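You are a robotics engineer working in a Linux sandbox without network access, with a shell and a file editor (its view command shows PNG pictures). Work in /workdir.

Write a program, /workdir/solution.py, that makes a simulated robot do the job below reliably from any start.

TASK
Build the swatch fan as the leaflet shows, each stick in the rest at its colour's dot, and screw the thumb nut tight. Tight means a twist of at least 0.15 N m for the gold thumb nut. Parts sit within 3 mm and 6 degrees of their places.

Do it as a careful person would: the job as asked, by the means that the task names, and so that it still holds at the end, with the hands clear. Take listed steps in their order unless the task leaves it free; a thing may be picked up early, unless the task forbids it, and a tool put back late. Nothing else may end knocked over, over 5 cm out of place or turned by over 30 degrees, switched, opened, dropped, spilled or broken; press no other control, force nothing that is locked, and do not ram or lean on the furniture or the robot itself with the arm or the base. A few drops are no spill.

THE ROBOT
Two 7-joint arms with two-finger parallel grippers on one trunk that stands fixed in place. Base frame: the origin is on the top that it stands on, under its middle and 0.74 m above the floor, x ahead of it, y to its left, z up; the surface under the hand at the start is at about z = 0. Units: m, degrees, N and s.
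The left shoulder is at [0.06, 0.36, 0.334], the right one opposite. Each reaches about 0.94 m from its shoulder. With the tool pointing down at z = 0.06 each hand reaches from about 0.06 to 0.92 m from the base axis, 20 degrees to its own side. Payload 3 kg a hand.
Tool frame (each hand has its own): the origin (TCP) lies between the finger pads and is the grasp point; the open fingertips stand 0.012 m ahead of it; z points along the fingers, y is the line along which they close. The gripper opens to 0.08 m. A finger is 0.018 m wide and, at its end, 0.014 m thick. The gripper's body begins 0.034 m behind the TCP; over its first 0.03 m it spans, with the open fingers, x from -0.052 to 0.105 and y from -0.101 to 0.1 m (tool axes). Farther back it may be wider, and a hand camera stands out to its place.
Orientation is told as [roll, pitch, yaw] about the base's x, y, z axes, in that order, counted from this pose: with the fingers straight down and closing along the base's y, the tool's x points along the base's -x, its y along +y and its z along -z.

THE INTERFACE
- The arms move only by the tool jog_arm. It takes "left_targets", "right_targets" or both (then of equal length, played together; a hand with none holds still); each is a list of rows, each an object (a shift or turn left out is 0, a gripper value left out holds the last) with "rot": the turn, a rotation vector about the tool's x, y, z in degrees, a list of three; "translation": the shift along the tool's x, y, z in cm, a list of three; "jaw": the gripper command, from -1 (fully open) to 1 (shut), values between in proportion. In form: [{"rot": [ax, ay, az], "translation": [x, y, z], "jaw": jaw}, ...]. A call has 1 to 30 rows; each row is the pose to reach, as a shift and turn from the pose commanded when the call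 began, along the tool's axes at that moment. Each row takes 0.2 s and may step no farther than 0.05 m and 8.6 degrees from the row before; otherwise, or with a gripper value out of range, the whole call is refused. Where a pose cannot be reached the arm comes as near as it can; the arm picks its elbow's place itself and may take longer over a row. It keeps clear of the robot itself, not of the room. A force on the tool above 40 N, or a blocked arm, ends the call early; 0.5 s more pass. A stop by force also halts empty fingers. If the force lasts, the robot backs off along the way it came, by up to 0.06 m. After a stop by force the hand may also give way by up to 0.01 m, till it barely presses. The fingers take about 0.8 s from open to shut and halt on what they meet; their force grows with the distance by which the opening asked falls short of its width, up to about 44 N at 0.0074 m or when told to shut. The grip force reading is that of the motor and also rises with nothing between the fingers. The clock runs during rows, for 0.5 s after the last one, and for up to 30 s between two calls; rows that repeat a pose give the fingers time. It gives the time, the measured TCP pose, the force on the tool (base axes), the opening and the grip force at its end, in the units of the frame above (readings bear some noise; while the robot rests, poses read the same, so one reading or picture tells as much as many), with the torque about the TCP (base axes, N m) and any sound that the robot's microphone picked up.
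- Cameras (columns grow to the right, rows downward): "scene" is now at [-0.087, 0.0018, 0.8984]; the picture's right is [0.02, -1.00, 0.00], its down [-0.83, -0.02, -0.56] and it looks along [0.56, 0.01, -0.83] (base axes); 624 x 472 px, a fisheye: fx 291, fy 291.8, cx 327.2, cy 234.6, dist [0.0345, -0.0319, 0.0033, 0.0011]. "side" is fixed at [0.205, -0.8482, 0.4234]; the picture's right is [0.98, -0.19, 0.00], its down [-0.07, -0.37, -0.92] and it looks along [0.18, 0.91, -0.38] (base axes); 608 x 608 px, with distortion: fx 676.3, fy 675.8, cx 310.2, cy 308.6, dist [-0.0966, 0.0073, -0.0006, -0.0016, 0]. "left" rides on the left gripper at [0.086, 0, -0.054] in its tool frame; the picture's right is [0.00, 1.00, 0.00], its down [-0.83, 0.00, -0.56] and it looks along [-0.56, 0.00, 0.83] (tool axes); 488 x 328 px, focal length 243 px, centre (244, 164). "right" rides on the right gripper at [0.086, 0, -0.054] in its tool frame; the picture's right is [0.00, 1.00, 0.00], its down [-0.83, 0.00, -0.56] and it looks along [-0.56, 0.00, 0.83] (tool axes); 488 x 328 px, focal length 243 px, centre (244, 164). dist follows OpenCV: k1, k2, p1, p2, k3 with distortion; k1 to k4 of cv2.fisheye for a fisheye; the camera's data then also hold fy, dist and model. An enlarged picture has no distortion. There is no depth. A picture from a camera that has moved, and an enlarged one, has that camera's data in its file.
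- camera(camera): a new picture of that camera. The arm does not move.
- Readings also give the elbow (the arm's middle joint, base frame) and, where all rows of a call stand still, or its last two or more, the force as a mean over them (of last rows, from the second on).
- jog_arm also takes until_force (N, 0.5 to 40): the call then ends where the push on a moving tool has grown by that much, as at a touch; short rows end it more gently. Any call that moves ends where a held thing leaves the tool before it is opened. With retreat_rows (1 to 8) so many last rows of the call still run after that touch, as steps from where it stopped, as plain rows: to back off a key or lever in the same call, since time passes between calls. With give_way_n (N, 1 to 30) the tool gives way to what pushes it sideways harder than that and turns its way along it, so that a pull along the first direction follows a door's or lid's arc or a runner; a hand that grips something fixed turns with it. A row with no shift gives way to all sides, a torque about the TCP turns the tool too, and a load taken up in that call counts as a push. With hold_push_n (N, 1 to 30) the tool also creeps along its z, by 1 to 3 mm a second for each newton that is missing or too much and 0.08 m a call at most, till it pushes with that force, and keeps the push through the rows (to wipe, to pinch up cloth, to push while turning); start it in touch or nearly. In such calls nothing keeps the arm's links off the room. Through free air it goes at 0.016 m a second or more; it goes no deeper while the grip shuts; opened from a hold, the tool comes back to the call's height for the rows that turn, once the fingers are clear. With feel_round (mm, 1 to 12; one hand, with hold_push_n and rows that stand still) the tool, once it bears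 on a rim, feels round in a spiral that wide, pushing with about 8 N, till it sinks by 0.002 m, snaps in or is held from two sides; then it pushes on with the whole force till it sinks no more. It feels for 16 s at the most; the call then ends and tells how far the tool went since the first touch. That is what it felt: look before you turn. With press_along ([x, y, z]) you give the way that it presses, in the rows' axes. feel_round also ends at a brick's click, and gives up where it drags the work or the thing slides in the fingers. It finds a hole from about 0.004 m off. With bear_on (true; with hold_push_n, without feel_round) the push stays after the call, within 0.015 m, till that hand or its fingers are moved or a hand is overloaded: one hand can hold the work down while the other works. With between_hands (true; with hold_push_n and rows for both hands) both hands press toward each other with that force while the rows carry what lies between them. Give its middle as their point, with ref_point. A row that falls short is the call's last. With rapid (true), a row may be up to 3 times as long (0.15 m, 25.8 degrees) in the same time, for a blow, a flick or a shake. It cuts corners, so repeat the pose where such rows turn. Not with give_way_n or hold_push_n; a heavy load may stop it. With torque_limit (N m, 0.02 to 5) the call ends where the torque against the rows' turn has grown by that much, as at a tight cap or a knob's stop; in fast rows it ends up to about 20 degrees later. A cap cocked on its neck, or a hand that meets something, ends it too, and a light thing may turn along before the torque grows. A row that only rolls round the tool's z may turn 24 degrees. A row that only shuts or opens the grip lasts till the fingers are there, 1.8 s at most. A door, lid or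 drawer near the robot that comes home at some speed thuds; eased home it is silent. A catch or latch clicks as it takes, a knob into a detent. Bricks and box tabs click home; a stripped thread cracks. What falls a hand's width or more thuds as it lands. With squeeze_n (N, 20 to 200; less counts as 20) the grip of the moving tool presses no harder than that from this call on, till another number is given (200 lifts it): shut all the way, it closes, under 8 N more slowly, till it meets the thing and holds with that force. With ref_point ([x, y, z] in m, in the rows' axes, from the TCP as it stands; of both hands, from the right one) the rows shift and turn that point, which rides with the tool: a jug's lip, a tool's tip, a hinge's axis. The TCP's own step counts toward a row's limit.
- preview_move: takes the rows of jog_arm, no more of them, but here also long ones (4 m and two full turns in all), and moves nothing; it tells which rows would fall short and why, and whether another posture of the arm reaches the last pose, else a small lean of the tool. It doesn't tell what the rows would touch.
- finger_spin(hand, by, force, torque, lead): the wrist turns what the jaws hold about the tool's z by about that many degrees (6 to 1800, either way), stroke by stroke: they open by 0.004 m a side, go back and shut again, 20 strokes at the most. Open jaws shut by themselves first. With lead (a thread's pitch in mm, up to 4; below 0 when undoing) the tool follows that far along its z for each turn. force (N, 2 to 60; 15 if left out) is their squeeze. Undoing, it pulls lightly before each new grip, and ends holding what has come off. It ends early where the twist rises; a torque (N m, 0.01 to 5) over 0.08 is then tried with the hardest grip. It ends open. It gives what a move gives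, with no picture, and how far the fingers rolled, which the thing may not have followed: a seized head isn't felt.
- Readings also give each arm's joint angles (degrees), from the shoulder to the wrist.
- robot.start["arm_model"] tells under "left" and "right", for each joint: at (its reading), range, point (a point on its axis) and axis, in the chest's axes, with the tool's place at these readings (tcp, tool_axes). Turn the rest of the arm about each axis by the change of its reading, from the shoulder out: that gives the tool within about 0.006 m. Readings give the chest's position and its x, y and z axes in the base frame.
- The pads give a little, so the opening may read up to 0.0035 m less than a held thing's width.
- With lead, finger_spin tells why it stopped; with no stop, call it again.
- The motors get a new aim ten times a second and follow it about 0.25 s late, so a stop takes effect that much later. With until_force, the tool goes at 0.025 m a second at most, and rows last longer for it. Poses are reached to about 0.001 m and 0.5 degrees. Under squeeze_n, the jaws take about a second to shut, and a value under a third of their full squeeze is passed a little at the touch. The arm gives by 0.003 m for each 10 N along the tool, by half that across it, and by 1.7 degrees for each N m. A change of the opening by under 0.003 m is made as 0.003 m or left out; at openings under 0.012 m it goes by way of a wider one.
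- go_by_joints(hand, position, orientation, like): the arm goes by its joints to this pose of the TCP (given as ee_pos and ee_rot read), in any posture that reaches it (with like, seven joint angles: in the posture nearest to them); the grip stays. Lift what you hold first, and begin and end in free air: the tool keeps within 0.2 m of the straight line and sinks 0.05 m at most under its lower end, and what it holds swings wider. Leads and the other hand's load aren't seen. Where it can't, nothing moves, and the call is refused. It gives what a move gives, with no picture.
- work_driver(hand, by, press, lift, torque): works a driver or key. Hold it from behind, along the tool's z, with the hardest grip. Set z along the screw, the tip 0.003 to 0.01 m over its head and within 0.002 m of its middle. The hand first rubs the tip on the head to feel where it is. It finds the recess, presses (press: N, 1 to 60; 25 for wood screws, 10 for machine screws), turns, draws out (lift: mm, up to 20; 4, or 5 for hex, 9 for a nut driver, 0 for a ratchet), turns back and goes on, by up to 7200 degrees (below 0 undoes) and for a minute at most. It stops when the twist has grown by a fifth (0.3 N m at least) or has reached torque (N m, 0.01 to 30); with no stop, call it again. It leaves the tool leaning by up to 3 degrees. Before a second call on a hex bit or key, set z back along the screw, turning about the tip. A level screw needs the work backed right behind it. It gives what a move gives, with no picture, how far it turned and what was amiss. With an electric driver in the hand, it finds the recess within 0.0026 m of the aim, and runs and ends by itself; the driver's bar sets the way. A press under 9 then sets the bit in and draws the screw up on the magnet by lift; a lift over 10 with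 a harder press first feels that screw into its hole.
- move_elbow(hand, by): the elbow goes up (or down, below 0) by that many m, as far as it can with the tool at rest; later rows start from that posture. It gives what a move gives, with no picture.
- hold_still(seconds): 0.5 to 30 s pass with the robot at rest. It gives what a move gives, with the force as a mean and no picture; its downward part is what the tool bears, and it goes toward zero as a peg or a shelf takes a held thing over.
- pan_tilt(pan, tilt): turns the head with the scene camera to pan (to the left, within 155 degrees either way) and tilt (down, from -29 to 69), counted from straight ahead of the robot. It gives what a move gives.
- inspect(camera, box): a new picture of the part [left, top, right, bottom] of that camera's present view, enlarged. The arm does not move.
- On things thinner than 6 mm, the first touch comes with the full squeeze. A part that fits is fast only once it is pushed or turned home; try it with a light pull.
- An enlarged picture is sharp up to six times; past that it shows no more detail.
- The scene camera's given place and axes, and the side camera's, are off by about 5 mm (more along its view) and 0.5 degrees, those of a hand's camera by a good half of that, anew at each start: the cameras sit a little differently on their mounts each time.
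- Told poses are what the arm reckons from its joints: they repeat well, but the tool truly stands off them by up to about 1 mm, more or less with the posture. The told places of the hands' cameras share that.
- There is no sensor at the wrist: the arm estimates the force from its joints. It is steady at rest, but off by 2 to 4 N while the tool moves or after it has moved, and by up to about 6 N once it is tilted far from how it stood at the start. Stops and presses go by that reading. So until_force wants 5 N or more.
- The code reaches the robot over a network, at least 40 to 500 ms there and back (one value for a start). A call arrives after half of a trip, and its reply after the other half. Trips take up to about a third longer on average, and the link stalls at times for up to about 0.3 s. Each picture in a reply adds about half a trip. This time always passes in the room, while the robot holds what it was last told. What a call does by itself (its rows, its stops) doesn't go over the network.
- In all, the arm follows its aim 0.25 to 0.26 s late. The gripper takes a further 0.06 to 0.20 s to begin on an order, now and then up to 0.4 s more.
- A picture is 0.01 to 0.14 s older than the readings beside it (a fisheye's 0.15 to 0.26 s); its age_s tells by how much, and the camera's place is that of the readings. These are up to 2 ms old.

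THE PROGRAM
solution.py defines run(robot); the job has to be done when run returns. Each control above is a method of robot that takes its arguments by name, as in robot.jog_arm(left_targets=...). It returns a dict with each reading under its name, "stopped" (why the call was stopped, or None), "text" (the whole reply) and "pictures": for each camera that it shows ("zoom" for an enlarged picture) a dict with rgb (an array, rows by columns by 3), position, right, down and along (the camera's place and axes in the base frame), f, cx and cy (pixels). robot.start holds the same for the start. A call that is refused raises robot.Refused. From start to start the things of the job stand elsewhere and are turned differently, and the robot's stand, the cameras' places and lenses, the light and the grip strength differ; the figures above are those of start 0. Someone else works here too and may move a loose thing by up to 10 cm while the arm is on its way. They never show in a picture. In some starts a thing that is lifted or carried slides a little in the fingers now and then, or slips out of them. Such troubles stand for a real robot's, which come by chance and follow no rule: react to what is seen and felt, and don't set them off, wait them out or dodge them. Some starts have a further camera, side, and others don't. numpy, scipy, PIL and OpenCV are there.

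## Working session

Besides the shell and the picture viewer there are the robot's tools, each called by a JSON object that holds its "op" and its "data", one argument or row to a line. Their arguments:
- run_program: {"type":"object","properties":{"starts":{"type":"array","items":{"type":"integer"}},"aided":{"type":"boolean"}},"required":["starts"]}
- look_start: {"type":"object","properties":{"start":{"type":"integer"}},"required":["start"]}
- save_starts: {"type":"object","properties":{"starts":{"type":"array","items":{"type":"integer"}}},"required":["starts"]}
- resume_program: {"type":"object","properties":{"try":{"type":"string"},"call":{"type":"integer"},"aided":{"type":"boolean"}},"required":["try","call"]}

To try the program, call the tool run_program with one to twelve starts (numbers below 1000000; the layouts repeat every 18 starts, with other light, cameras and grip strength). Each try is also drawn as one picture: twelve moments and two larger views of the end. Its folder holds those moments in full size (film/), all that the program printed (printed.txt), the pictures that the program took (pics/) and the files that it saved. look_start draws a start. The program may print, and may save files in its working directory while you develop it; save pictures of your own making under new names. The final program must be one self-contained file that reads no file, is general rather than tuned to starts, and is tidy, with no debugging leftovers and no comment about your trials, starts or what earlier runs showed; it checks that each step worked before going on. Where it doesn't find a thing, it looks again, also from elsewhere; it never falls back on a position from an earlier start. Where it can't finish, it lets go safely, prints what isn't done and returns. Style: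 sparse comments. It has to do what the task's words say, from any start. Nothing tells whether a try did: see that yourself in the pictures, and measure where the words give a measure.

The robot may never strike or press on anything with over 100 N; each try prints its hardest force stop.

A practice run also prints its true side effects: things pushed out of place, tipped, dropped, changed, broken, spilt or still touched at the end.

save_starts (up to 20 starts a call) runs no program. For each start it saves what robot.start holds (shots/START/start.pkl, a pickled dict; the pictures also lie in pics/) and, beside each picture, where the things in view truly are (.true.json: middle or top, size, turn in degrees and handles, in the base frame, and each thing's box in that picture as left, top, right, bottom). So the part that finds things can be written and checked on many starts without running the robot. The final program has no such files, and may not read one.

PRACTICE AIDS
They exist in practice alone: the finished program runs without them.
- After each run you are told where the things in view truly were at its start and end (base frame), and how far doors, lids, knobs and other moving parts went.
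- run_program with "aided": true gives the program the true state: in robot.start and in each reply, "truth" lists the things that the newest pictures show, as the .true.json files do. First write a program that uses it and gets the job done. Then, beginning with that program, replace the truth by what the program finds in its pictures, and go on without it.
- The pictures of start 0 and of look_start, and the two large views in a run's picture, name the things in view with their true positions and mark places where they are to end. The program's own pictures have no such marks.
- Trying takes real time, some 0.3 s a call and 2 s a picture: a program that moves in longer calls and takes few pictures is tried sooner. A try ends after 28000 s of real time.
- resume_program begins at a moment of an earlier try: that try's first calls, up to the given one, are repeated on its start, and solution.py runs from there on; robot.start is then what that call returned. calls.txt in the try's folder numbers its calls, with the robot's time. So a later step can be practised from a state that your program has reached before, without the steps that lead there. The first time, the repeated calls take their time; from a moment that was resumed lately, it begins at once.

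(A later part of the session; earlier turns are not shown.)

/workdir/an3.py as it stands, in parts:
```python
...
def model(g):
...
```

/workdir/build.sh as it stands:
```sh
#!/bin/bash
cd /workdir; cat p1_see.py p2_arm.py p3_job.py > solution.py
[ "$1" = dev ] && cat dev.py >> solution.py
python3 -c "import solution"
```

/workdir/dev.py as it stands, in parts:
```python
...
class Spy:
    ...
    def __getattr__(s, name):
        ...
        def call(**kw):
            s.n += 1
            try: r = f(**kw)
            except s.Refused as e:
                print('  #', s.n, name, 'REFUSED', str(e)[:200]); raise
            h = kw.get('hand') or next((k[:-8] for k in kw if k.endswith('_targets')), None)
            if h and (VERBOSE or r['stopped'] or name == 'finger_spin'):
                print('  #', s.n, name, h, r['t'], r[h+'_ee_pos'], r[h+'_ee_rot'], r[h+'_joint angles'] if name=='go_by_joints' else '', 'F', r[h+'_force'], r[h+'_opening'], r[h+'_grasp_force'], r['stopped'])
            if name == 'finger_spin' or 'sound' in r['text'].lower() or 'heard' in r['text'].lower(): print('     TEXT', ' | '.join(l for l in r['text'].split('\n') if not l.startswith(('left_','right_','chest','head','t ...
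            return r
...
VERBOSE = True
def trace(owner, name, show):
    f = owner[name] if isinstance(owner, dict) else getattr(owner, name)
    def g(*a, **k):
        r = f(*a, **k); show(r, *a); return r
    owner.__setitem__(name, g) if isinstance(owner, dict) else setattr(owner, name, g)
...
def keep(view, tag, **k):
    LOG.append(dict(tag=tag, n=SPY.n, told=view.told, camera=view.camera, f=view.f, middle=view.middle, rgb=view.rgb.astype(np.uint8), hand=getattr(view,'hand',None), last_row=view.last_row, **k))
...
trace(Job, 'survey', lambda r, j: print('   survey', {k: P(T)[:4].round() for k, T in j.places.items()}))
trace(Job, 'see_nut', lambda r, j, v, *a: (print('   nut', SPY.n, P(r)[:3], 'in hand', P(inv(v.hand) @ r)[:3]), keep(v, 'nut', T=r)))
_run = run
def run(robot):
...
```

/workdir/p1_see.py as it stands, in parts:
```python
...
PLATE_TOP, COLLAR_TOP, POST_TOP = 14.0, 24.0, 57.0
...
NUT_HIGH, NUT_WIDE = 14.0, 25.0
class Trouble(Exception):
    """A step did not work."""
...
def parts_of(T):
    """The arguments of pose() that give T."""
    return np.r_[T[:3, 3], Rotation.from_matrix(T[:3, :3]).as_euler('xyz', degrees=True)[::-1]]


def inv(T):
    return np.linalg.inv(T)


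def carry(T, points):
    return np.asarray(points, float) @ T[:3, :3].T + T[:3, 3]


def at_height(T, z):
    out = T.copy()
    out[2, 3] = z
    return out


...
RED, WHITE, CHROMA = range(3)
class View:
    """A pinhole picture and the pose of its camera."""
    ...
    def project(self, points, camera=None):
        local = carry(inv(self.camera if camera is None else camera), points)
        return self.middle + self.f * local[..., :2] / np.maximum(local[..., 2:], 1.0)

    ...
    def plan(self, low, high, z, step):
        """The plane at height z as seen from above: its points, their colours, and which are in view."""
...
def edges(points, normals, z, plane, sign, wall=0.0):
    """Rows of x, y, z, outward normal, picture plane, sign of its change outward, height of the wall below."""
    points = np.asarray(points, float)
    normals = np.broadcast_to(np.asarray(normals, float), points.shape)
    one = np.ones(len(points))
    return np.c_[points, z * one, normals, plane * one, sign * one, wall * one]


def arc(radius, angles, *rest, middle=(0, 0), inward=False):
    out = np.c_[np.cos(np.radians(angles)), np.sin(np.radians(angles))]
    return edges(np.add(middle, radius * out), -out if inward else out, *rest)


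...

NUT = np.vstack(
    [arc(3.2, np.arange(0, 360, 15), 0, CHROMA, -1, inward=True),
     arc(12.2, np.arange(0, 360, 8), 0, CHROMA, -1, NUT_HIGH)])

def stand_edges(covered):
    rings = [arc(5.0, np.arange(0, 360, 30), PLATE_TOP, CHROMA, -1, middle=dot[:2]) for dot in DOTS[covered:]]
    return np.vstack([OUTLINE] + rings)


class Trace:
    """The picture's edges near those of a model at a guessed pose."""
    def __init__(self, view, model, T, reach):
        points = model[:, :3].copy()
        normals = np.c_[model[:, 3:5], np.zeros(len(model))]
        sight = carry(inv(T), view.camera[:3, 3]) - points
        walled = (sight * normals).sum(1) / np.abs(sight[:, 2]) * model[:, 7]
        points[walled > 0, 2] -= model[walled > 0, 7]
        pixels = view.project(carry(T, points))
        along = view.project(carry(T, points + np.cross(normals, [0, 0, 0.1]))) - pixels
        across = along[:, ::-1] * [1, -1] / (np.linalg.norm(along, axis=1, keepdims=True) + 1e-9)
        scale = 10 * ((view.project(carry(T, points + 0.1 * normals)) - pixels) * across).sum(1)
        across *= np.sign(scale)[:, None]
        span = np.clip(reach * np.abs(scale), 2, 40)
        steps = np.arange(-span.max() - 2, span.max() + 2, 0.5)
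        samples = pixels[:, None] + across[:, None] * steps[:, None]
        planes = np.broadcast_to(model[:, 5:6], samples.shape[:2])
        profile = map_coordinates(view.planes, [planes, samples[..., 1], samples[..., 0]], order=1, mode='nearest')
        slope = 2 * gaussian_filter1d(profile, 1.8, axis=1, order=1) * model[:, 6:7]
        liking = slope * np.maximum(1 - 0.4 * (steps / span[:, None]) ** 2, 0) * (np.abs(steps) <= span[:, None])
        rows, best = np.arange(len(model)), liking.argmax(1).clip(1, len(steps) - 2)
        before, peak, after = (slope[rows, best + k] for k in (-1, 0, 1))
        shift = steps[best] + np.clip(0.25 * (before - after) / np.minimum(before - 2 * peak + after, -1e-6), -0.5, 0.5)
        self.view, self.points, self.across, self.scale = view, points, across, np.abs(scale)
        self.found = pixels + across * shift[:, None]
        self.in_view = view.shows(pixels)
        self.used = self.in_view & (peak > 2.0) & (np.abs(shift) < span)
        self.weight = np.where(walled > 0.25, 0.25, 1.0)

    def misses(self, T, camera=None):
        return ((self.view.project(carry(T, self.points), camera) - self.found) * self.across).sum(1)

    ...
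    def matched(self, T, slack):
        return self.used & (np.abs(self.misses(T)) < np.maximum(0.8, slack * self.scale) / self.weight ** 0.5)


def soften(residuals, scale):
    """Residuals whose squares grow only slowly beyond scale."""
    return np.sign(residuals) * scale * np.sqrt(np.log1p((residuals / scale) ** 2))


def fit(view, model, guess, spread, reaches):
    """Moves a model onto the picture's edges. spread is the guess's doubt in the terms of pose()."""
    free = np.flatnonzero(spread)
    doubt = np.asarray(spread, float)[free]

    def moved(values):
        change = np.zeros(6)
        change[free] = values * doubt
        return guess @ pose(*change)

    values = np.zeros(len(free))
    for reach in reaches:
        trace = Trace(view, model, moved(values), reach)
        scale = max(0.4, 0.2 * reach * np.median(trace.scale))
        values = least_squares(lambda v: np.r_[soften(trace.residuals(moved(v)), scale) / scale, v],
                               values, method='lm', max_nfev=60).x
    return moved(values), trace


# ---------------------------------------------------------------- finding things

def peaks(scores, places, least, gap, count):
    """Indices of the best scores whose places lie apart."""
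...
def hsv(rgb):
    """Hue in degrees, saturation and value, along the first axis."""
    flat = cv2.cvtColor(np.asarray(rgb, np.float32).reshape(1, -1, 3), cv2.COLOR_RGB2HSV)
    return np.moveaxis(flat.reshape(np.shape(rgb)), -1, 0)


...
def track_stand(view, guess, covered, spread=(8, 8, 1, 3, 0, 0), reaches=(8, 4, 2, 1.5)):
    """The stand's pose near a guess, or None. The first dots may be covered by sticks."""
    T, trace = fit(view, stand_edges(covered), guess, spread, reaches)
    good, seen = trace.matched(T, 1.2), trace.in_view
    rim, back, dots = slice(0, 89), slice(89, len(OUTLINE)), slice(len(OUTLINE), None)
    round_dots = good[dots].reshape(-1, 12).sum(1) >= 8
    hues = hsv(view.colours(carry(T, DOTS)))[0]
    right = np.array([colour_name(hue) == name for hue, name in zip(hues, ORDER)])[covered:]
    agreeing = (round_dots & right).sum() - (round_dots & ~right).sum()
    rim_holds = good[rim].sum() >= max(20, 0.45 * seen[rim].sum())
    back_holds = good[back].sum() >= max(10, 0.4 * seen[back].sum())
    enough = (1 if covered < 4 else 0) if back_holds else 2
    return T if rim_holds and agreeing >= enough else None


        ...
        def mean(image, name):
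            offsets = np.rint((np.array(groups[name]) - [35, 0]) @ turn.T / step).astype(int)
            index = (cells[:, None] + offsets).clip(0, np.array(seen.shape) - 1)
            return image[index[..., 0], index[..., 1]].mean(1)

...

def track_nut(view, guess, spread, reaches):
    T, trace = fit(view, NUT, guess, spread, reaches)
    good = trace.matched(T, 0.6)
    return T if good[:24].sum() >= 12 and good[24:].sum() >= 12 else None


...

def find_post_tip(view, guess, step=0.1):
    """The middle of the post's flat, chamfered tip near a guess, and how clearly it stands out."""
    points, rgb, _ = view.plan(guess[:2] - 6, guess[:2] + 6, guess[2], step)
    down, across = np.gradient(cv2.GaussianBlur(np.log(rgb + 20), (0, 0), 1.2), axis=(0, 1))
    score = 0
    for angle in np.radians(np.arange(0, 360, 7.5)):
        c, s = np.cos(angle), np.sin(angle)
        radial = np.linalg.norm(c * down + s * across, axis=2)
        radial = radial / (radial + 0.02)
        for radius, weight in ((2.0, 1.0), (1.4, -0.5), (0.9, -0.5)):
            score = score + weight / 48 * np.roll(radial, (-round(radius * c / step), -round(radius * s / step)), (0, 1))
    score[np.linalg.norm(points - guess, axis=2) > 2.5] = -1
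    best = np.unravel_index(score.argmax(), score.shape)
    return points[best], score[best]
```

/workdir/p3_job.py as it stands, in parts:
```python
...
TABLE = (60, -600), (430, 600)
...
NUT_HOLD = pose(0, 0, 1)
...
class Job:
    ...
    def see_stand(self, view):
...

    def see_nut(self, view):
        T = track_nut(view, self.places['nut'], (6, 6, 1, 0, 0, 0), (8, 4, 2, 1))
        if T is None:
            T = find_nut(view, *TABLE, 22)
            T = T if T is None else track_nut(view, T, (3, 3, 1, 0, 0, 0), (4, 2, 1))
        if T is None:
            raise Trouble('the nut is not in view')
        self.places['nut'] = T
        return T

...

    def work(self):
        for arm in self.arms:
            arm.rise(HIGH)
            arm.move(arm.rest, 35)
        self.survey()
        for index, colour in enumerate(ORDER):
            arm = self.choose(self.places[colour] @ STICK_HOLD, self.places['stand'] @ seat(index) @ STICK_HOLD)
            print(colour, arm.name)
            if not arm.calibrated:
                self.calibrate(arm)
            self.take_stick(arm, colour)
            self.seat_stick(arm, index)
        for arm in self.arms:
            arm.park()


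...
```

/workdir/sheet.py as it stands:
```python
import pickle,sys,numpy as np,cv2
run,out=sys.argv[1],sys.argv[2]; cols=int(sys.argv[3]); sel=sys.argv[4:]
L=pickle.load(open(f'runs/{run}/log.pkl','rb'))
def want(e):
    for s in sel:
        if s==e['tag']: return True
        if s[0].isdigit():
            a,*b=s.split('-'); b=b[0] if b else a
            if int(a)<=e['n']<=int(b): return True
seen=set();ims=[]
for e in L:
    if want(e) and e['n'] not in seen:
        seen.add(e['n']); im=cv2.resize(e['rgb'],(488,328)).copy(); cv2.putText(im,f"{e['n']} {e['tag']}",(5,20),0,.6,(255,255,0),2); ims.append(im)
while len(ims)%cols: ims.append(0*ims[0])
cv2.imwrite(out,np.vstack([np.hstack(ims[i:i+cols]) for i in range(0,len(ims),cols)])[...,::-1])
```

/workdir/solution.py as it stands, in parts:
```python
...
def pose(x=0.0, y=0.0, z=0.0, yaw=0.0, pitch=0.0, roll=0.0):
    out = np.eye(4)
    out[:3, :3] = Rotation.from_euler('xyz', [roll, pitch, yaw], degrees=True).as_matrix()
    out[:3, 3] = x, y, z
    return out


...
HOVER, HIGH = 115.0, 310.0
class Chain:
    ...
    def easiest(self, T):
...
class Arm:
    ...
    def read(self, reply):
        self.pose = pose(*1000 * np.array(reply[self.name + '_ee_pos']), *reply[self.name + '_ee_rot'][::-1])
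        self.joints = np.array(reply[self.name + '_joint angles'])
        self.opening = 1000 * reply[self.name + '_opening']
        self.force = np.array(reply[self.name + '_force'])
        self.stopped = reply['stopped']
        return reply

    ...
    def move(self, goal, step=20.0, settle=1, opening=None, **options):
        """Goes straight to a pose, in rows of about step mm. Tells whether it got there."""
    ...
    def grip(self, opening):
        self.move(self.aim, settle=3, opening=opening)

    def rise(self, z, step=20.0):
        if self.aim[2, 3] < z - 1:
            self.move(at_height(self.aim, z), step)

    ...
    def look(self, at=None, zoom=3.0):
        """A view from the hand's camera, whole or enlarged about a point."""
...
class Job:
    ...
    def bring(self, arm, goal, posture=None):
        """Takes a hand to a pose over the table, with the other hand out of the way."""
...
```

View /workdir/m0.png

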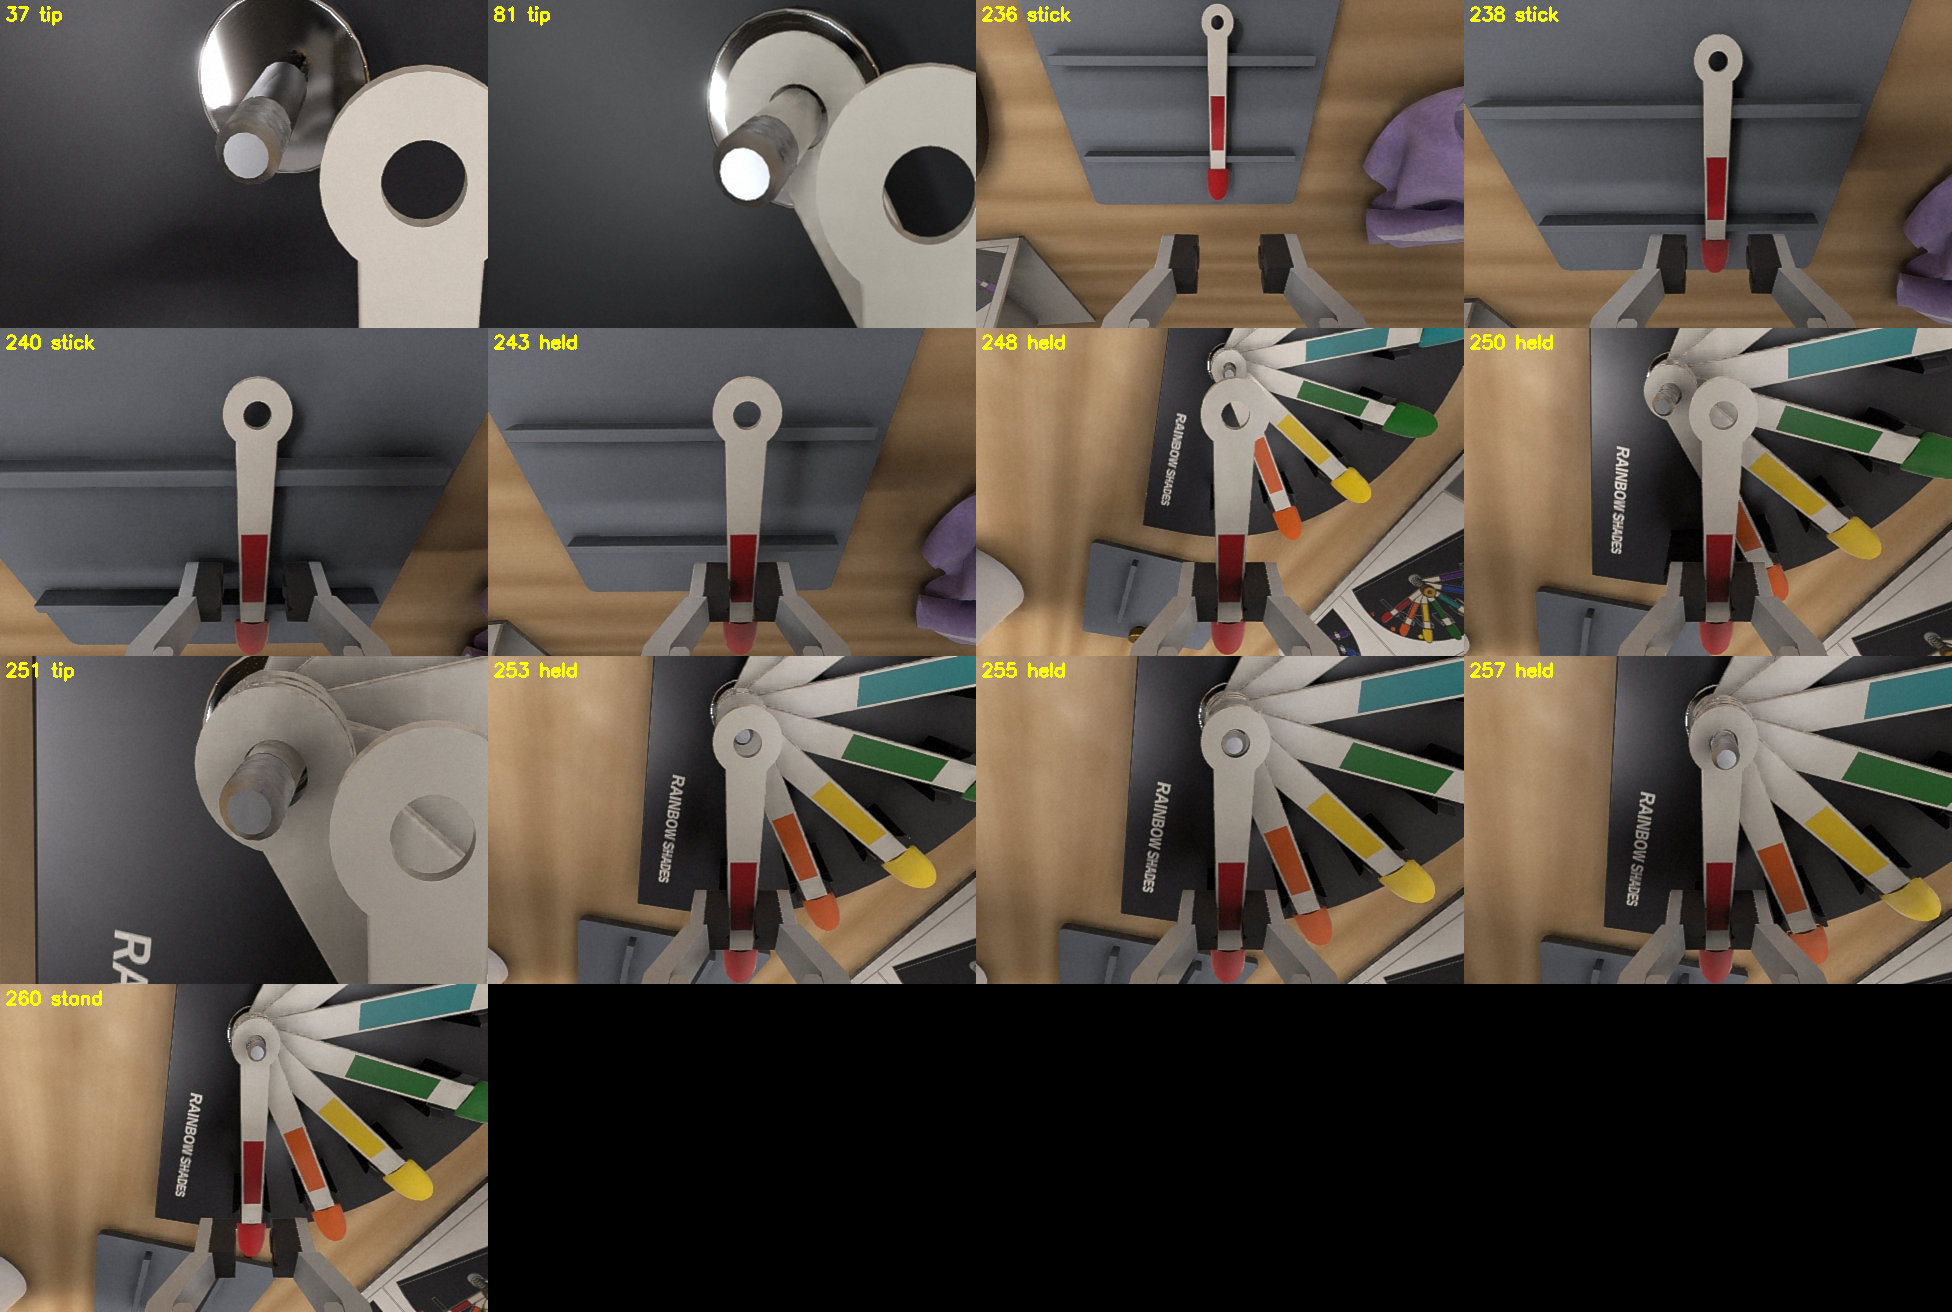

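```bash
cd /workdir && python3 - <<'E'
d=open('dev.py').read()
d=d.replace("_run = run","trace(Arm, 'look', lambda v, a, *r: keep(v, 'look'))\n_run = run")
d=d.replace("if h and (VERBOSE or","if h and (VERBOSE and name!='go_by_joints' or")
open('dev.py','w').write(d)
s=open('sheet.py').read()
s=s.replace("for e in L:","for e in sorted(L,key=lambda e:(e['n'],e['tag']=='look')):")
open('sheet.py','w').write(s)
E
cat > exp1.py <<'E'
def _run(robot):
    j=Job(robot); j.seated=7; arm=j.arms[0]
    arm.correction=pose(-1.11,1.4,1.79,-0.09,0.03,0.02); arm.calibrated=True
    N=np.array([275,-381,22.])
    j.bring(arm,pose(275,-381,115,180)); arm.grip(38)
    arm.look(); arm.look(N,4)
    for dx,dy,z in ((50,0,80),(50,30,50),(0,0,50),(0,0,23)):
        arm.move(pose(275,-381,z,180)@pose(dx,dy),8); arm.look(); arm.look(N,4)
    arm.grip(0); arm.look(N,4); arm.rise(60,8); arm.look(); arm.look(arm.pose[:3,3],4)
E
./build.sh dev; cat exp1.py >> solution.py
```

```text
(no output)
```

{"op": "resume_program", "data": {
  "try": "012_start3",
  "call": 283
}}

```text
start 3: the program ran to its end; ended at 431 s after 28 calls; force stops 0; side effects: fan nut is still touched; picture: runs/013_start3/film.png
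truly, at the start (base frame, m): swatch stand middle [0.316, -0.042, 0.028], turned -84.0 degrees; purple display stick middle [0.324, 0.211, 0.019], turned -93.0 degrees; blue display stick middle [0.285, -0.303, 0.019], turned -89.0 degrees; teal display stick middle [0.286, -0.345, 0.019], turned -89.0 degrees; green display stick middle [0.328, 0.294, 0.019], turned -93.0 degrees; yellow display stick middle [0.322, 0.169, 0.019], turned -93.0 degrees; orange display stick middle [0.285, -0.261, 0.019], turned -89.0 degrees; red display stick middle [0.326, 0.252, 0.019], turned -93.0 degrees; gold thumb nut middle [0.275, -0.381, 0.015], turned 102.0 degrees; swatch fan leaflet middle [0.562, -0.161, 0.133], turned -86.0 degrees; parts board middle [0.286, -0.324, 0.009], turned -89.0 degrees
truly, at the end (base frame, m): swatch stand middle [0.316, -0.041, 0.028], turned -84.0 degrees; purple display stick middle [0.272, 0.012, 0.026], turned -9.0 degrees; blue display stick middle [0.296, 0.003, 0.029], turned -34.0 degrees; teal display stick middle [0.314, -0.015, 0.032], turned -59.0 degrees; green display stick middle [0.322, -0.04, 0.035], turned -84.0 degrees; yellow display stick middle [0.32, -0.065, 0.038], turned -109.0 degrees; orange display stick middle [0.307, -0.087, 0.041], turned -134.0 degrees; red display stick middle [0.285, -0.102, 0.044], turned -159.0 degrees; gold thumb nut middle [0.276, -0.381, 0.052], turned 102.0 degrees; parts board middle [0.286, -0.324, 0.009], turned -89.0 degrees; swatch fan leaflet middle [0.562, -0.161, 0.133], turned -86.0 degrees
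  # 7 go_by_joints REFUSED it found no way there; nothing moved
  # 8 jog_arm left 412.2 [0.2752, -0.3811, 0.1145] [-0.2, -0.1, 179.9]  F [0.4, 1.2, 1.1] 0.0152 0.0 None
  # 9 jog_arm left 414.0 [0.2753, -0.381, 0.1146] [-0.2, -0.1, 179.9]  F [0.4, 1.2, 1.2] 0.0382 0.1 None
  # 12 jog_arm left 418.2 [0.2307, -0.3807, 0.0844] [-0.1, 0.0, 179.9]  F [0.1, 0.2, 1.2] 0.0382 0.0 None
  # 15 jog_arm left 420.7 [0.2258, -0.4115, 0.0501] [-0.1, -0.1, 180.0]  F [-0.1, 0.5, 2.2] 0.0382 0.0 None
  # 18 jog_arm left 423.7 [0.2758, -0.3812, 0.0502] [-0.1, -0.1, 180.0]  F [-0.5, 1.0, -0.5] 0.0382 0.0 None
  # 21 jog_arm left 425.9 [0.2754, -0.3815, 0.0228] [-0.1, -0.1, 179.9]  F [-0.6, 0.0, 2.6] 0.0382 0.0 None
  # 24 jog_arm left 428.1 [0.2755, -0.3815, 0.023] [-0.1, -0.1, 179.9]  F [-0.6, -0.1, 2.6] 0.0238 33.1 None
  # 26 jog_arm left 430.3 [0.2757, -0.3813, 0.0597] [-0.1, -0.1, 179.9]  F [-0.6, 1.0, 0.5] 0.0238 33.0 None
```

```bash
cd /workdir && head -3 runs/012_start3/calls.txt; tail -12 runs/012_start3/calls.txt; ls runs; rm m0.png; python3 sheet.py 013_start3 m0.png 4 0-999
```

```text
1 0.1 s camera
2 0.3 s camera
3 4.1 s jog_arm
279 397.4 s pan_tilt
280 397.6 s inspect
281 398.9 s inspect
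282 399.9 s inspect
283 400.7 s inspect
284 403.5 s go_by_joints
285 405.1 s go_by_joints
286 407.2 s go_by_joints
287 409.2 s go_by_joints
288 412.4 s jog_arm
289 414.1 s jog_arm
290 414.2 s camera
002_start0
003_start0
004_start3
005_start3
006_start11
006_start13
006_start4
007_start3
008_start3
009_start3
010_start3
011_start3
012_start3
013_start3
```

View /workdir/m0.png

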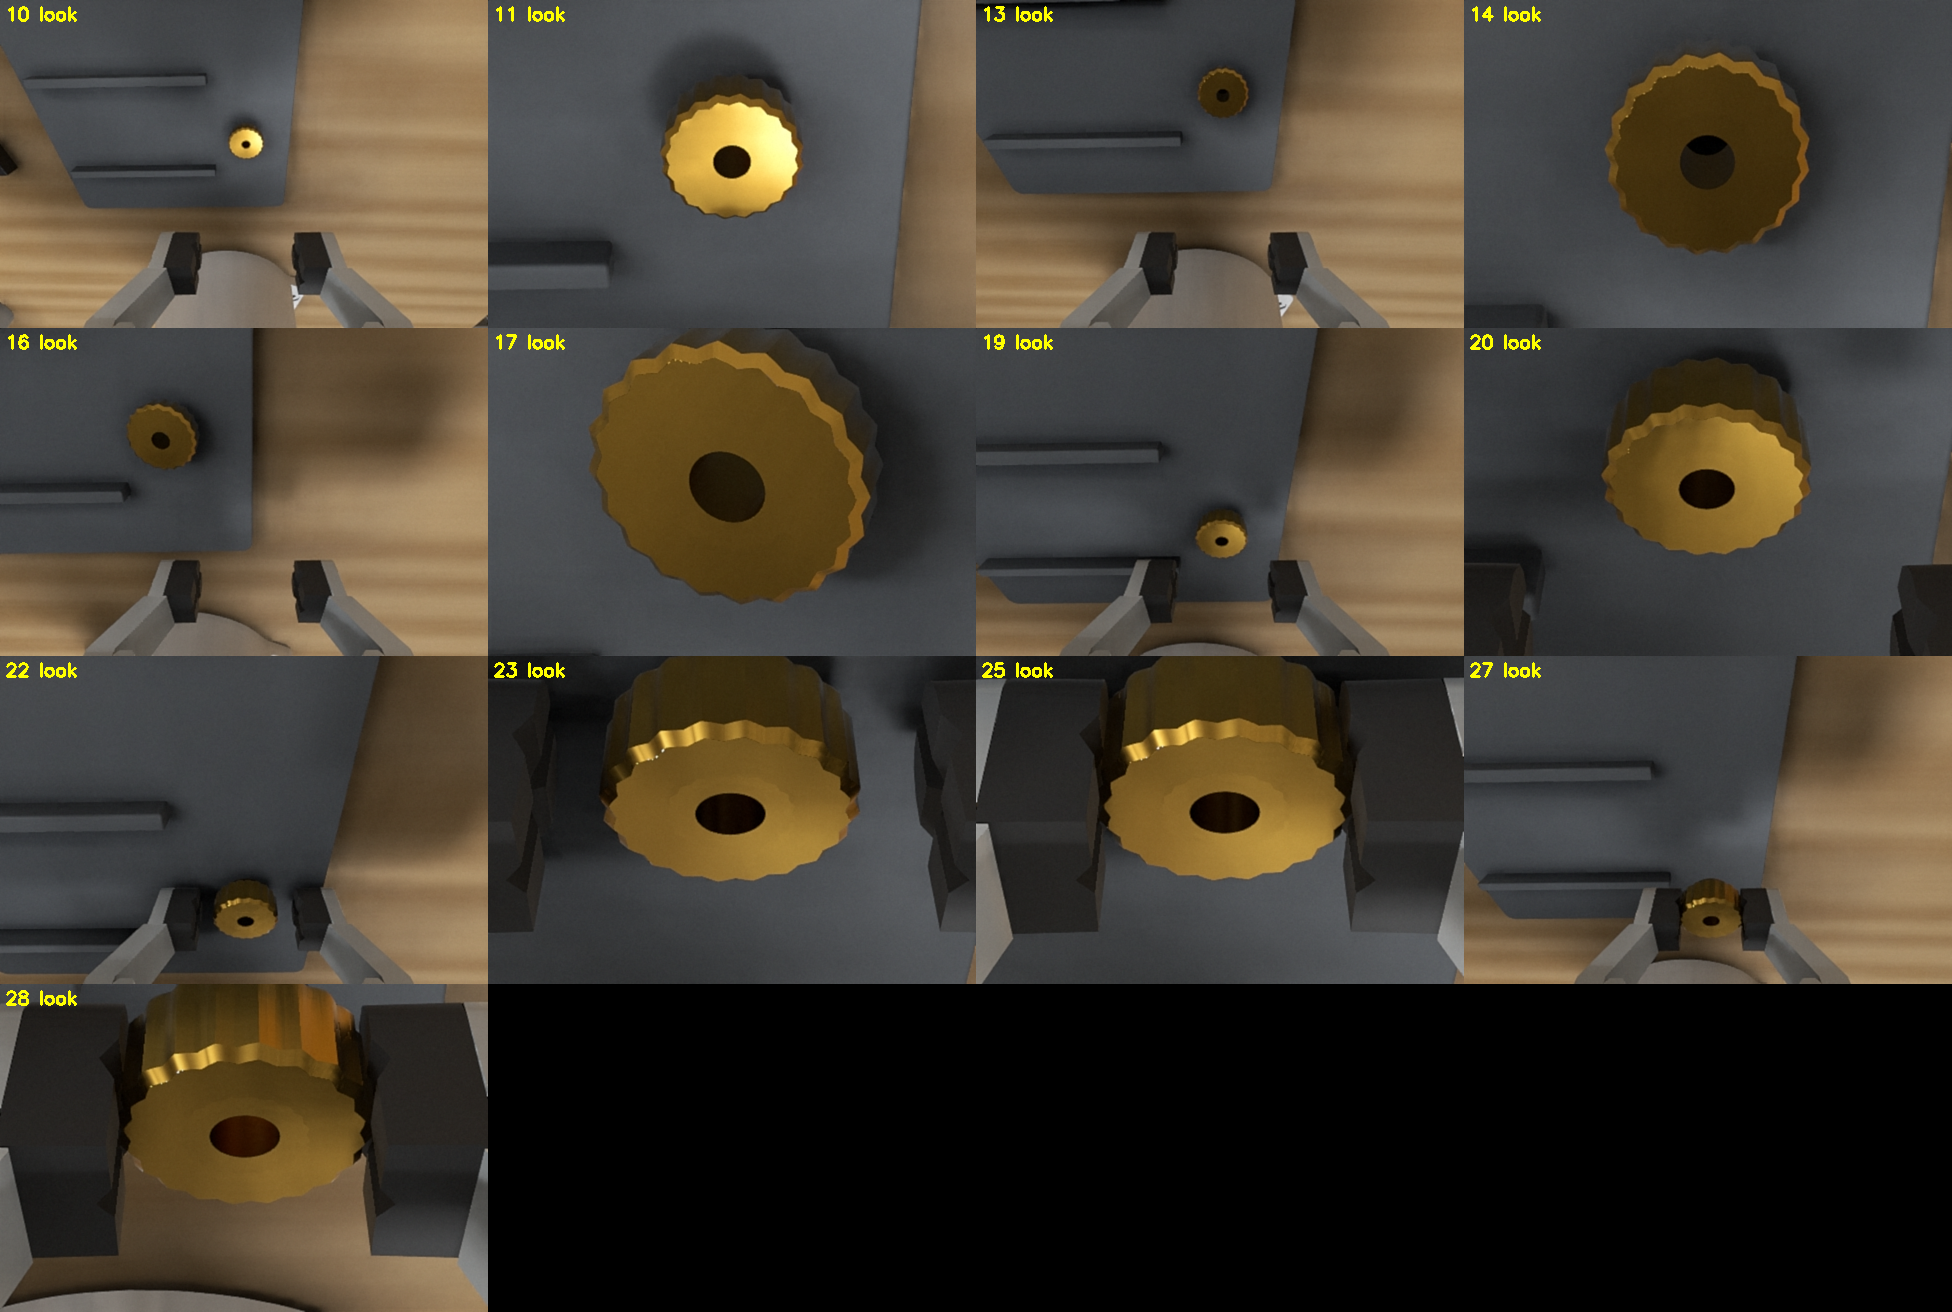

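```bash
cd /workdir && python3 - <<'E'
s=open('p1_see.py').read()
a=s.index('def fit('); b=s.index('# ---------------------------------------------------------------- finding')
s=s[:a]+'''def fit(views, model, guess, spread, reaches):
    """Moves a model onto the pictures' edges. spread is the guess's doubt in the terms of pose()."""
    free = np.flatnonzero(spread)
    doubt = np.asarray(spread, float)[free]

    def moved(values):
        change = np.zeros(6)
        change[free] = values * doubt
        return guess @ pose(*change)

    def residuals(values):
        T = moved(values)
        return np.concatenate([soften(t.residuals(T), t.noise) / t.noise for t in traces] + [values])

    values = np.zeros(len(free))
    for reach in reaches:
        traces = [Trace(view, model, moved(values), reach) for view in views]
        values = least_squares(residuals, values, method='lm', max_nfev=60).x
    return moved(values), traces[-1]


'''+s[b:]
s=s.replace("        self.found = pixels + across * shift[:, None]\n","        self.found = pixels + across * shift[:, None]\n        self.noise = max(0.4, 0.2 * reach * np.median(self.scale))\n")
s=s.replace("        slope = 2 * gaussian_filter1d(profile, 1.8, axis=1, order=1) * model[:, 6:7]\n","        slope = 2 * gaussian_filter1d(profile, 1.8, axis=1, order=1)\n        slope = np.where(model[:, 6:7], slope * model[:, 6:7], np.abs(slope))\n")
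s=s.replace("fit(view, stand_edges","fit([view], stand_edges").replace("fit(view, model, guess","fit([view], model, guess").replace("fit(view, NUT","fit([view], NUT")
s=s.replace("picture plane, sign of its change outward, height of the wall below.","picture plane, sign of its change (0: any), height of the wall below.")
open('p1_see.py','w').write(s)
E
cat > vl.py <<'E'
import pickle,numpy as np
from solution import *
def mk(e):
    t=e['told']; v=View(dict(right=t[:3,0],down=t[:3,1],along=t[:3,2],position=t[:3,3]/1000,f=e['f'],cx=e['middle'][0]+.5,cy=e['middle'][1]+.5,rgb=e['rgb']))
    v.camera=e['camera']; v.hand=e['hand']; v.last_row=e['last_row']; return v
def load(run): return pickle.load(open(f'runs/{run}/log.pkl','rb'))
def looks(run): return {e['n']:mk(e) for e in load(run) if e['tag']=='look'}
def draw(v,model,T,reach=1,scale=2):
    im=cv2.resize(v.rgb.astype(np.uint8),None,fx=scale,fy=scale).copy(); t=Trace(v,model,T,reach); ok=t.matched(T,.5)
    for p,q,o in zip(v.project(carry(T,t.points)),t.found,ok):
        cv2.circle(im,tuple(int(x) for x in (p+.5)*scale),2,(0,255,0) if o else (255,0,0),-1)
    return im[...,::-1]
np.set_printoptions(precision=2,suppress=True,linewidth=170)
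E
./build.sh; cat > an10.py <<'E'
from vl import *
V=looks('013_start3')
hole=arc(3.3,np.arange(0,360,10),0,RED,-1,inward=True)
T,_=fit([V[k] for k in (11,17,20,23)],hole,pose(275,-381,22),(2,2,2,0,0,0),(2,1,.5)); print(parts_of(T))
for k in (11,14,17,20,23):
    t=Trace(V[k],hole,T,.6); m=t.misses(T)/t.scale; print(k,'hole R',3.3+np.median(m[t.used]),np.std(m[t.used]))
    for R,z,ang in ((11.6,0,np.arange(130,231,2)),(12.2,-1,np.r_[np.arange(80,100,2),np.arange(260,280,2)]),(12.2,-13,np.arange(-50,51,2))):
        mod=arc(R,ang,z,CHROMA,0); t=Trace(V[k],mod,T,1.2); m=-t.misses(T)/t.scale; print('    rim',z,R+np.median(m[t.used]),np.std(m[t.used]),t.used.mean())
E
python3 an10.py
```

```text
[ 276.99 -381.22   21.48    0.      0.      0.  ]
11 hole R 3.212292349357097 0.2561231533414449
    rim 0 11.603995795026417 0.18899075925221942 1.0
    rim -1 12.118324397389188 0.24444480107546904 1.0
    rim -13 nan nan 0.0
14 hole R 3.3101072030889664 0.10578463359392785
    rim 0 11.74959201105317 0.21747782575714825 1.0
    rim -1 12.119013314545374 0.21129887083323876 1.0
    rim -13 nan nan 0.0
17 hole R 3.308622232261519 0.03392179043875009
    rim 0 11.394289121096703 0.3649998543165247 1.0
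    rim -1 12.06167673509227 0.284258440717548 1.0
    rim -13 11.677838491063708 0.22245185699829326 0.17647058823529413
20 hole R 3.2947521845308327 0.07595479643773625
    rim 0 11.104087756707541 0.18630991224648352 1.0
    rim -1 12.11594291874587 0.1984132129154759 1.0
    rim -13 nan nan 0.0
23 hole R 3.29078033829432 0.08930467613615381
    rim 0 11.28151793493402 0.1869893360076029 1.0
    rim -1 12.12114418522584 0.21759103620538917 0.9
    rim -13 nan nan 0.0
numpy/_core/fromnumeric.py:3860: RuntimeWarning: Mean of empty slice.
  return _methods._mean(a, axis=axis, dtype=dtype,
numpy/_core/_methods.py:144: RuntimeWarning: invalid value encountered in scalar divide
  ret = ret.dtype.type(ret / rcount)
numpy/_core/_methods.py:222: RuntimeWarning: Degrees of freedom <= 0 for slice
  ret = _var(a, axis=axis, dtype=dtype, out=out, ddof=ddof,
numpy/_core/_methods.py:180: RuntimeWarning: invalid value encountered in divide
  arrmean = um.true_divide(arrmean, div, out=arrmean,
numpy/_core/_methods.py:214: RuntimeWarning: invalid value encountered in scalar divide
  ret = ret.dtype.type(ret / rcount)
```

```bash
cd /workdir && python3 - <<'E'
s=open('p1_see.py').read()
a=s.index('NUT = np.vstack('); b=s.index('def stand_edges')
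s=s[:a]+'''NUT_HOLE = arc(3.3, np.arange(0, 360, 10), 0, RED, -1, inward=True)
NUT = np.vstack([NUT_HOLE, arc(11.9, np.arange(0, 360, 7), -0.6, CHROMA, 0, NUT_HIGH - 1)])


'''+s[b:]
a=s.index('def track_nut'); b=s.index('def find_post_tip')
s=s[:a]+'''def track_nut(views, guess, spread, reaches):
    T = fit(views, NUT, guess, spread, reaches)[0]
    T, hole = fit(views, NUT_HOLE, T, spread, (1, 0.6))
    rim = Trace(views[-1], NUT[len(NUT_HOLE):], T, 1.5)
    return T if hole.matched(T, 0.3).mean() > 0.65 and rim.matched(T, 0.9).mean() > 0.35 else None


def find_nut(view, low, high, z, step=1.0):
    """The nut's rough pose, from its round gold face and dark hole."""
    points, rgb, seen = view.plan(low, high, z, step)
    hue, tint, value = hsv(rgb)
    cells = np.argwhere(seen & (value < 0.85 * cv2.medianBlur(value.clip(0, 255).astype(np.uint8), 15)))
    if not len(cells):
        return None

    def ring(image, radius):
        angles = np.arange(12) * np.pi / 6
        offsets = np.rint(radius / step * np.c_[np.cos(angles), np.sin(angles)]).astype(int)
        index = (cells[:, None] + offsets).clip(0, np.array(seen.shape) - 1)
        return image[index[..., 0], index[..., 1]]

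    gold, level = tint * (np.abs(hue - 44) < 16), np.log(rgb + 10)
    face = np.sort(np.c_[ring(gold, 6), ring(gold, 9)], 1)[:, 3]
    hole = ring(level[..., 0], 5.5).min(1) - ring(level[..., 0], 1.5).mean(1)
    rim = np.sort(np.linalg.norm(ring(level, 9) - ring(level, 15), axis=2), 1)[:, 5]
    scores = np.min([2 * (face - 0.15), 1.5 * hole, rim], 0)
    places = points[cells[:, 0], cells[:, 1]]
    best = peaks(scores, places, 0.25, 10, 1)
    return pose(*places[best[0]]) if best else None


'''+s[b:]
open('p1_see.py','w').write(s)
s=open('p3_job.py').read()
a=s.index('    def see_nut'); b=s.index('    def work')
s=s[:a]+'''    def see_nut(self, *views):
        T = track_nut(views, self.places['nut'], (3, 3, 3, 0, 0, 0), (4, 2))
        if T is None:
            raise Trouble('the nut is not in view')
        self.places['nut'] = T
        return T

    def take_nut(self, arm, yaw):
        def grasp():
            return pose(*self.places['nut'][:3, 3], yaw) @ NUT_HOLD

        def close_up():
            return arm.look(self.places['nut'][:3, 3], 4)

        self.bring(arm, at_height(grasp(), HOVER), arm.chain.easiest(grasp())[1])
        arm.grip(38)
        self.places['nut'] = find_nut(arm.look(), *TABLE, 22)
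        high = close_up()
        self.see_nut(high)
        arm.move(at_height(grasp(), 45), 8)
        self.see_nut(high, close_up())
        if not arm.move(grasp(), 2, until_force=7):
            raise Trouble('touched')
        self.see_nut(close_up())
        arm.grip(0)
        arm.rise(60, 8)
        self.places['nut'] = arm.pose @ inv(NUT_HOLD)
        self.see_nut(close_up())

    def screw_nut(self, arm, yaw):
        def over(z):
            return pose(*self.places['stand'][:2, 3], z, yaw)

        self.bring(arm, over(HOVER) @ pose(40), arm.chain.easiest(over(60))[1])
        self.see_stand(arm.look())
        arm.move(over(80) @ pose(30), 8, 2)
        self.see_stand(arm.look())
        guess = carry(self.places['stand'], [0, 0, POST_TOP])
        tip, clear = find_post_tip(arm.look(guess, 4), guess)
        print('tip', tip - guess, clear)
        self.places['stand'][:2, 3] = tip[:2]
        arm.move(over(76), 2, 2)
        self.places['nut'] = arm.pose @ inv(NUT_HOLD)
        self.see_nut(arm.look(self.places['nut'][:3, 3], 4))
        arm.move(over(58), 0.7, until_force=6)
        self.places['nut'] = arm.pose @ inv(NUT_HOLD)
        self.see_nut(arm.look(self.places['nut'][:3, 3], 4))
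        for _ in range(5):
            reply = arm.read(self.robot.finger_spin(hand=arm.name, by=1080, torque=0.25, lead=1.0))
            print(list(reply))
            arm.look()
            arm.look(arm.pose[:3, 3])

'''+s[b:]
open('p3_job.py','w').write(s)
E
./build.sh; cat > an10.py <<'E'
from vl import *
import glob
V=looks('013_start3')
for k,v in V.items():
    N=find_nut(v,*TABLE,22); T=None if N is None else track_nut([v],N,(3,3,3,0,0,0),(4,2))
    print(k,None if N is None else N[:3,3],None if T is None else T[:3,3])
for f in sorted(glob.glob('runs/006_*/log.pkl')):
    L=pickle.load(open(f,'rb'));tr=L[-1]
    for e in L:
        if e['tag'] in('scenez','cal'):
            N=find_nut(View(e['pic']),(60,-600),(520,600),22)
            if N is not None: print(f,e['tag'],N[:2,3],N[:2,3]-np.array(tr['T']['gold thumb nut']['centre'][:2])*1000)
E
python3 an10.py
cat > exp1.py <<'E'
def _run(robot):
    j=Job(robot); j.seated=7; arm=j.arms[0]
    arm.correction=pose(-1.11,1.4,1.79,-0.09,0.03,0.02); arm.calibrated=True
    j.places={'nut':pose(281,-369,22),'stand':pose(263,-46,0,6)}
    j.take_nut(arm,180); j.screw_nut(arm,-90)
E
sed -i "s/lambda r, j, v, \*a: (print('   nut', SPY.n, P(r)\[:3\], 'in hand', P(inv(v.hand) @ r)\[:3\]), keep(v, 'nut', T=r))/lambda r, j, *v: print('   nut', SPY.n, P(r)[:3], 'in hand', P(inv(v[-1].hand) @ r)[:3])/" dev.py
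./build.sh dev; cat exp1.py >> solution.py
```

```text
10 [ 276. -379.   22.] [ 270.13 -381.2    10.09]
11 [ 276. -379.   22.] [ 275.28 -381.16   19.11]
13 [ 277. -382.   22.] [ 275.26 -381.19   16.65]
14 [ 278. -382.   22.] [ 277.13 -381.11   22.24]
16 [ 278. -381.   22.] [ 275.84 -380.25   18.68]
17 [ 277. -382.   22.] [ 277.16 -381.38   21.82]
19 [ 279. -381.   22.] [ 269.8  -381.38   14.42]
20 [ 278. -381.   22.] [ 276.68 -381.28   21.1 ]
22 None None
23 None None
25 None None
27 None None
28 None None
runs/006_start11/log.pkl scenez [ 269. -371.] [ 2. -1.]
runs/006_start11/log.pkl scenez [ 270. -370.] [3. 0.]
runs/006_start11/log.pkl cal [ 265. -366.] [-2.  4.]
runs/006_start11/log.pkl cal [ 268. -374.] [ 1. -4.]
runs/006_start13/log.pkl scenez [ 325. -380.] [ 0. -8.]
runs/006_start13/log.pkl scenez [ 324. -381.] [-1. -9.]
runs/006_start4/log.pkl scenez [ 294. -369.] [-6. 10.]
runs/006_start4/log.pkl scenez [ 293. -371.] [-7.  8.]
runs/006_start4/log.pkl cal [ 301. -385.] [ 1. -6.]
runs/006_start4/log.pkl cal [ 301. -371.] [1. 8.]
```

{"op": "resume_program", "data": {
  "try": "012_start3",
  "call": 283
}}

```text
start 3: the program ran to its end; ended at 675 s after 45 calls; force stops 0; side effects: none; picture: runs/014_start3/film.png
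truly, at the start (base frame, m): swatch stand middle [0.316, -0.042, 0.028], turned -84.0 degrees; purple display stick middle [0.324, 0.211, 0.019], turned -93.0 degrees; blue display stick middle [0.285, -0.303, 0.019], turned -89.0 degrees; teal display stick middle [0.286, -0.345, 0.019], turned -89.0 degrees; green display stick middle [0.328, 0.294, 0.019], turned -93.0 degrees; yellow display stick middle [0.322, 0.169, 0.019], turned -93.0 degrees; orange display stick middle [0.285, -0.261, 0.019], turned -89.0 degrees; red display stick middle [0.326, 0.252, 0.019], turned -93.0 degrees; gold thumb nut middle [0.275, -0.381, 0.015], turned 102.0 degrees; swatch fan leaflet middle [0.562, -0.161, 0.133], turned -86.0 degrees; parts board middle [0.286, -0.324, 0.009], turned -89.0 degrees
truly, at the end (base frame, m): swatch stand middle [0.313, -0.031, 0.028], turned -93.0 degrees; purple display stick middle [0.278, 0.028, 0.026], turned -17.0 degrees; blue display stick middle [0.3, 0.015, 0.029], turned -42.0 degrees; teal display stick middle [0.315, -0.006, 0.032], turned -67.0 degrees; green display stick middle [0.32, -0.031, 0.035], turned -93.0 degrees; yellow display stick middle [0.313, -0.056, 0.038], turned -118.0 degrees; orange display stick middle [0.296, -0.076, 0.041], turned -143.0 degrees; red display stick middle [0.272, -0.087, 0.044], turned -169.0 degrees; gold thumb nut middle [0.26, -0.029, 0.052], turned -51.0 degrees; parts board middle [0.326, 0.231, 0.009], turned -93.0 degrees; parts board middle [0.286, -0.324, 0.009], turned -89.0 degrees; swatch fan leaflet middle [0.562, -0.161, 0.133], turned -86.0 degrees
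xt', 't', 'left_ee_pos', 'left_ee_rot', 'left_force', 'left_mean force', 'left_ft_torque', 'left_opening', 'left_grasp_force', 'left_joint angles', 'left_elbow', 'right_ee_pos', 'right_ee_rot', 'right_force', 'right_mean force', 'right_ft_torque', 'right_opening', 'right_grasp_force', 'right_joint angles', 'right_elbow', 'chest position', 'chest axes', 'head pan, tilt', 'fingers rolled', 'strokes', 'pictures']
  # 37 finger_spin left 619.4 [0.2615, -0.0313, 0.0683] [-0.1, -0.1, -94.6]  F [-0.8, 1.2, 0.2] 0.0371 0.0 the twist at the wrist rose to the torque asked for
     TEXT fingers rolled: 389.0 | strokes: 6 | stopped: the twist at the wrist rose to the torque asked for
['stopped', 'text', 't', 'left_ee_pos', 'left_ee_rot', 'left_force', 'left_mean force', 'left_ft_torque', 'left_opening', 'left_grasp_force', 'left_joint angles', 'left_elbow', 'right_ee_pos', 'right_ee_rot', 'right_force', 'right_mean force', 'right_ft_torque', 'right_opening', 'right_grasp_force', 'right_joint angles', 'right_elbow', 'chest position', 'chest axes', 'head pan, tilt', 'fingers rolled', 'strokes', 'pictures']
  # 40 finger_spin left 633.8 [0.261, -0.0307, 0.068] [-0.1, -0.1, -129.1]  F [-0.8, 1.3, 1.0] 0.0367 0.1 the twist at the wrist rose to the torque asked for
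     TEXT fingers rolled: 29.0 | strokes: 2 | stopped: the twist at the wrist rose to the torque asked for
['stopped', 'text', 't', 'left_ee_pos', 'left_ee_rot', 'left_force', 'left_mean force', 'left_ft_torque', 'left_opening', 'left_grasp_force', 'left_joint angles', 'left_elbow', 'right_ee_pos', 'right_ee_rot', 'right_force', 'right_mean force', 'right_ft_torque', 'right_opening', 'right_grasp_force', 'right_joint angles', 'right_elbow', 'chest position', 'chest axes', 'head pan, tilt', 'fingers rolled', 'strokes', 'pictures']
  # 43 finger_spin left 674.8 [0.2624, -0.0302, 0.0691] [-0.2, 0.6, -36.7]  F [-1.1, -0.2, 1.9] 0.0371 0.1 the twist at the wrist rose to the torque asked for
     TEXT fingers rolled: 264.0 | strokes: 5 | stopped: the twist at the wrist rose to the torque asked for
['stopped', 'text', 't', 'left_ee_pos', 'left_ee_rot', 'left_force', 'left_mean force', 'left_ft_torque', 'left_opening', 'left_grasp_force', 'left_joint angles', 'left_elbow', 'right_ee_pos', 'right_ee_rot', 'right_force', 'right_mean force', 'right_ft_torque', 'right_opening', 'right_grasp_force', 'right_joint angles', 'right_elbow', 'chest position', 'chest axes', 'head pan, tilt', 'fingers rolled', 'strokes', 'pictures']
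```

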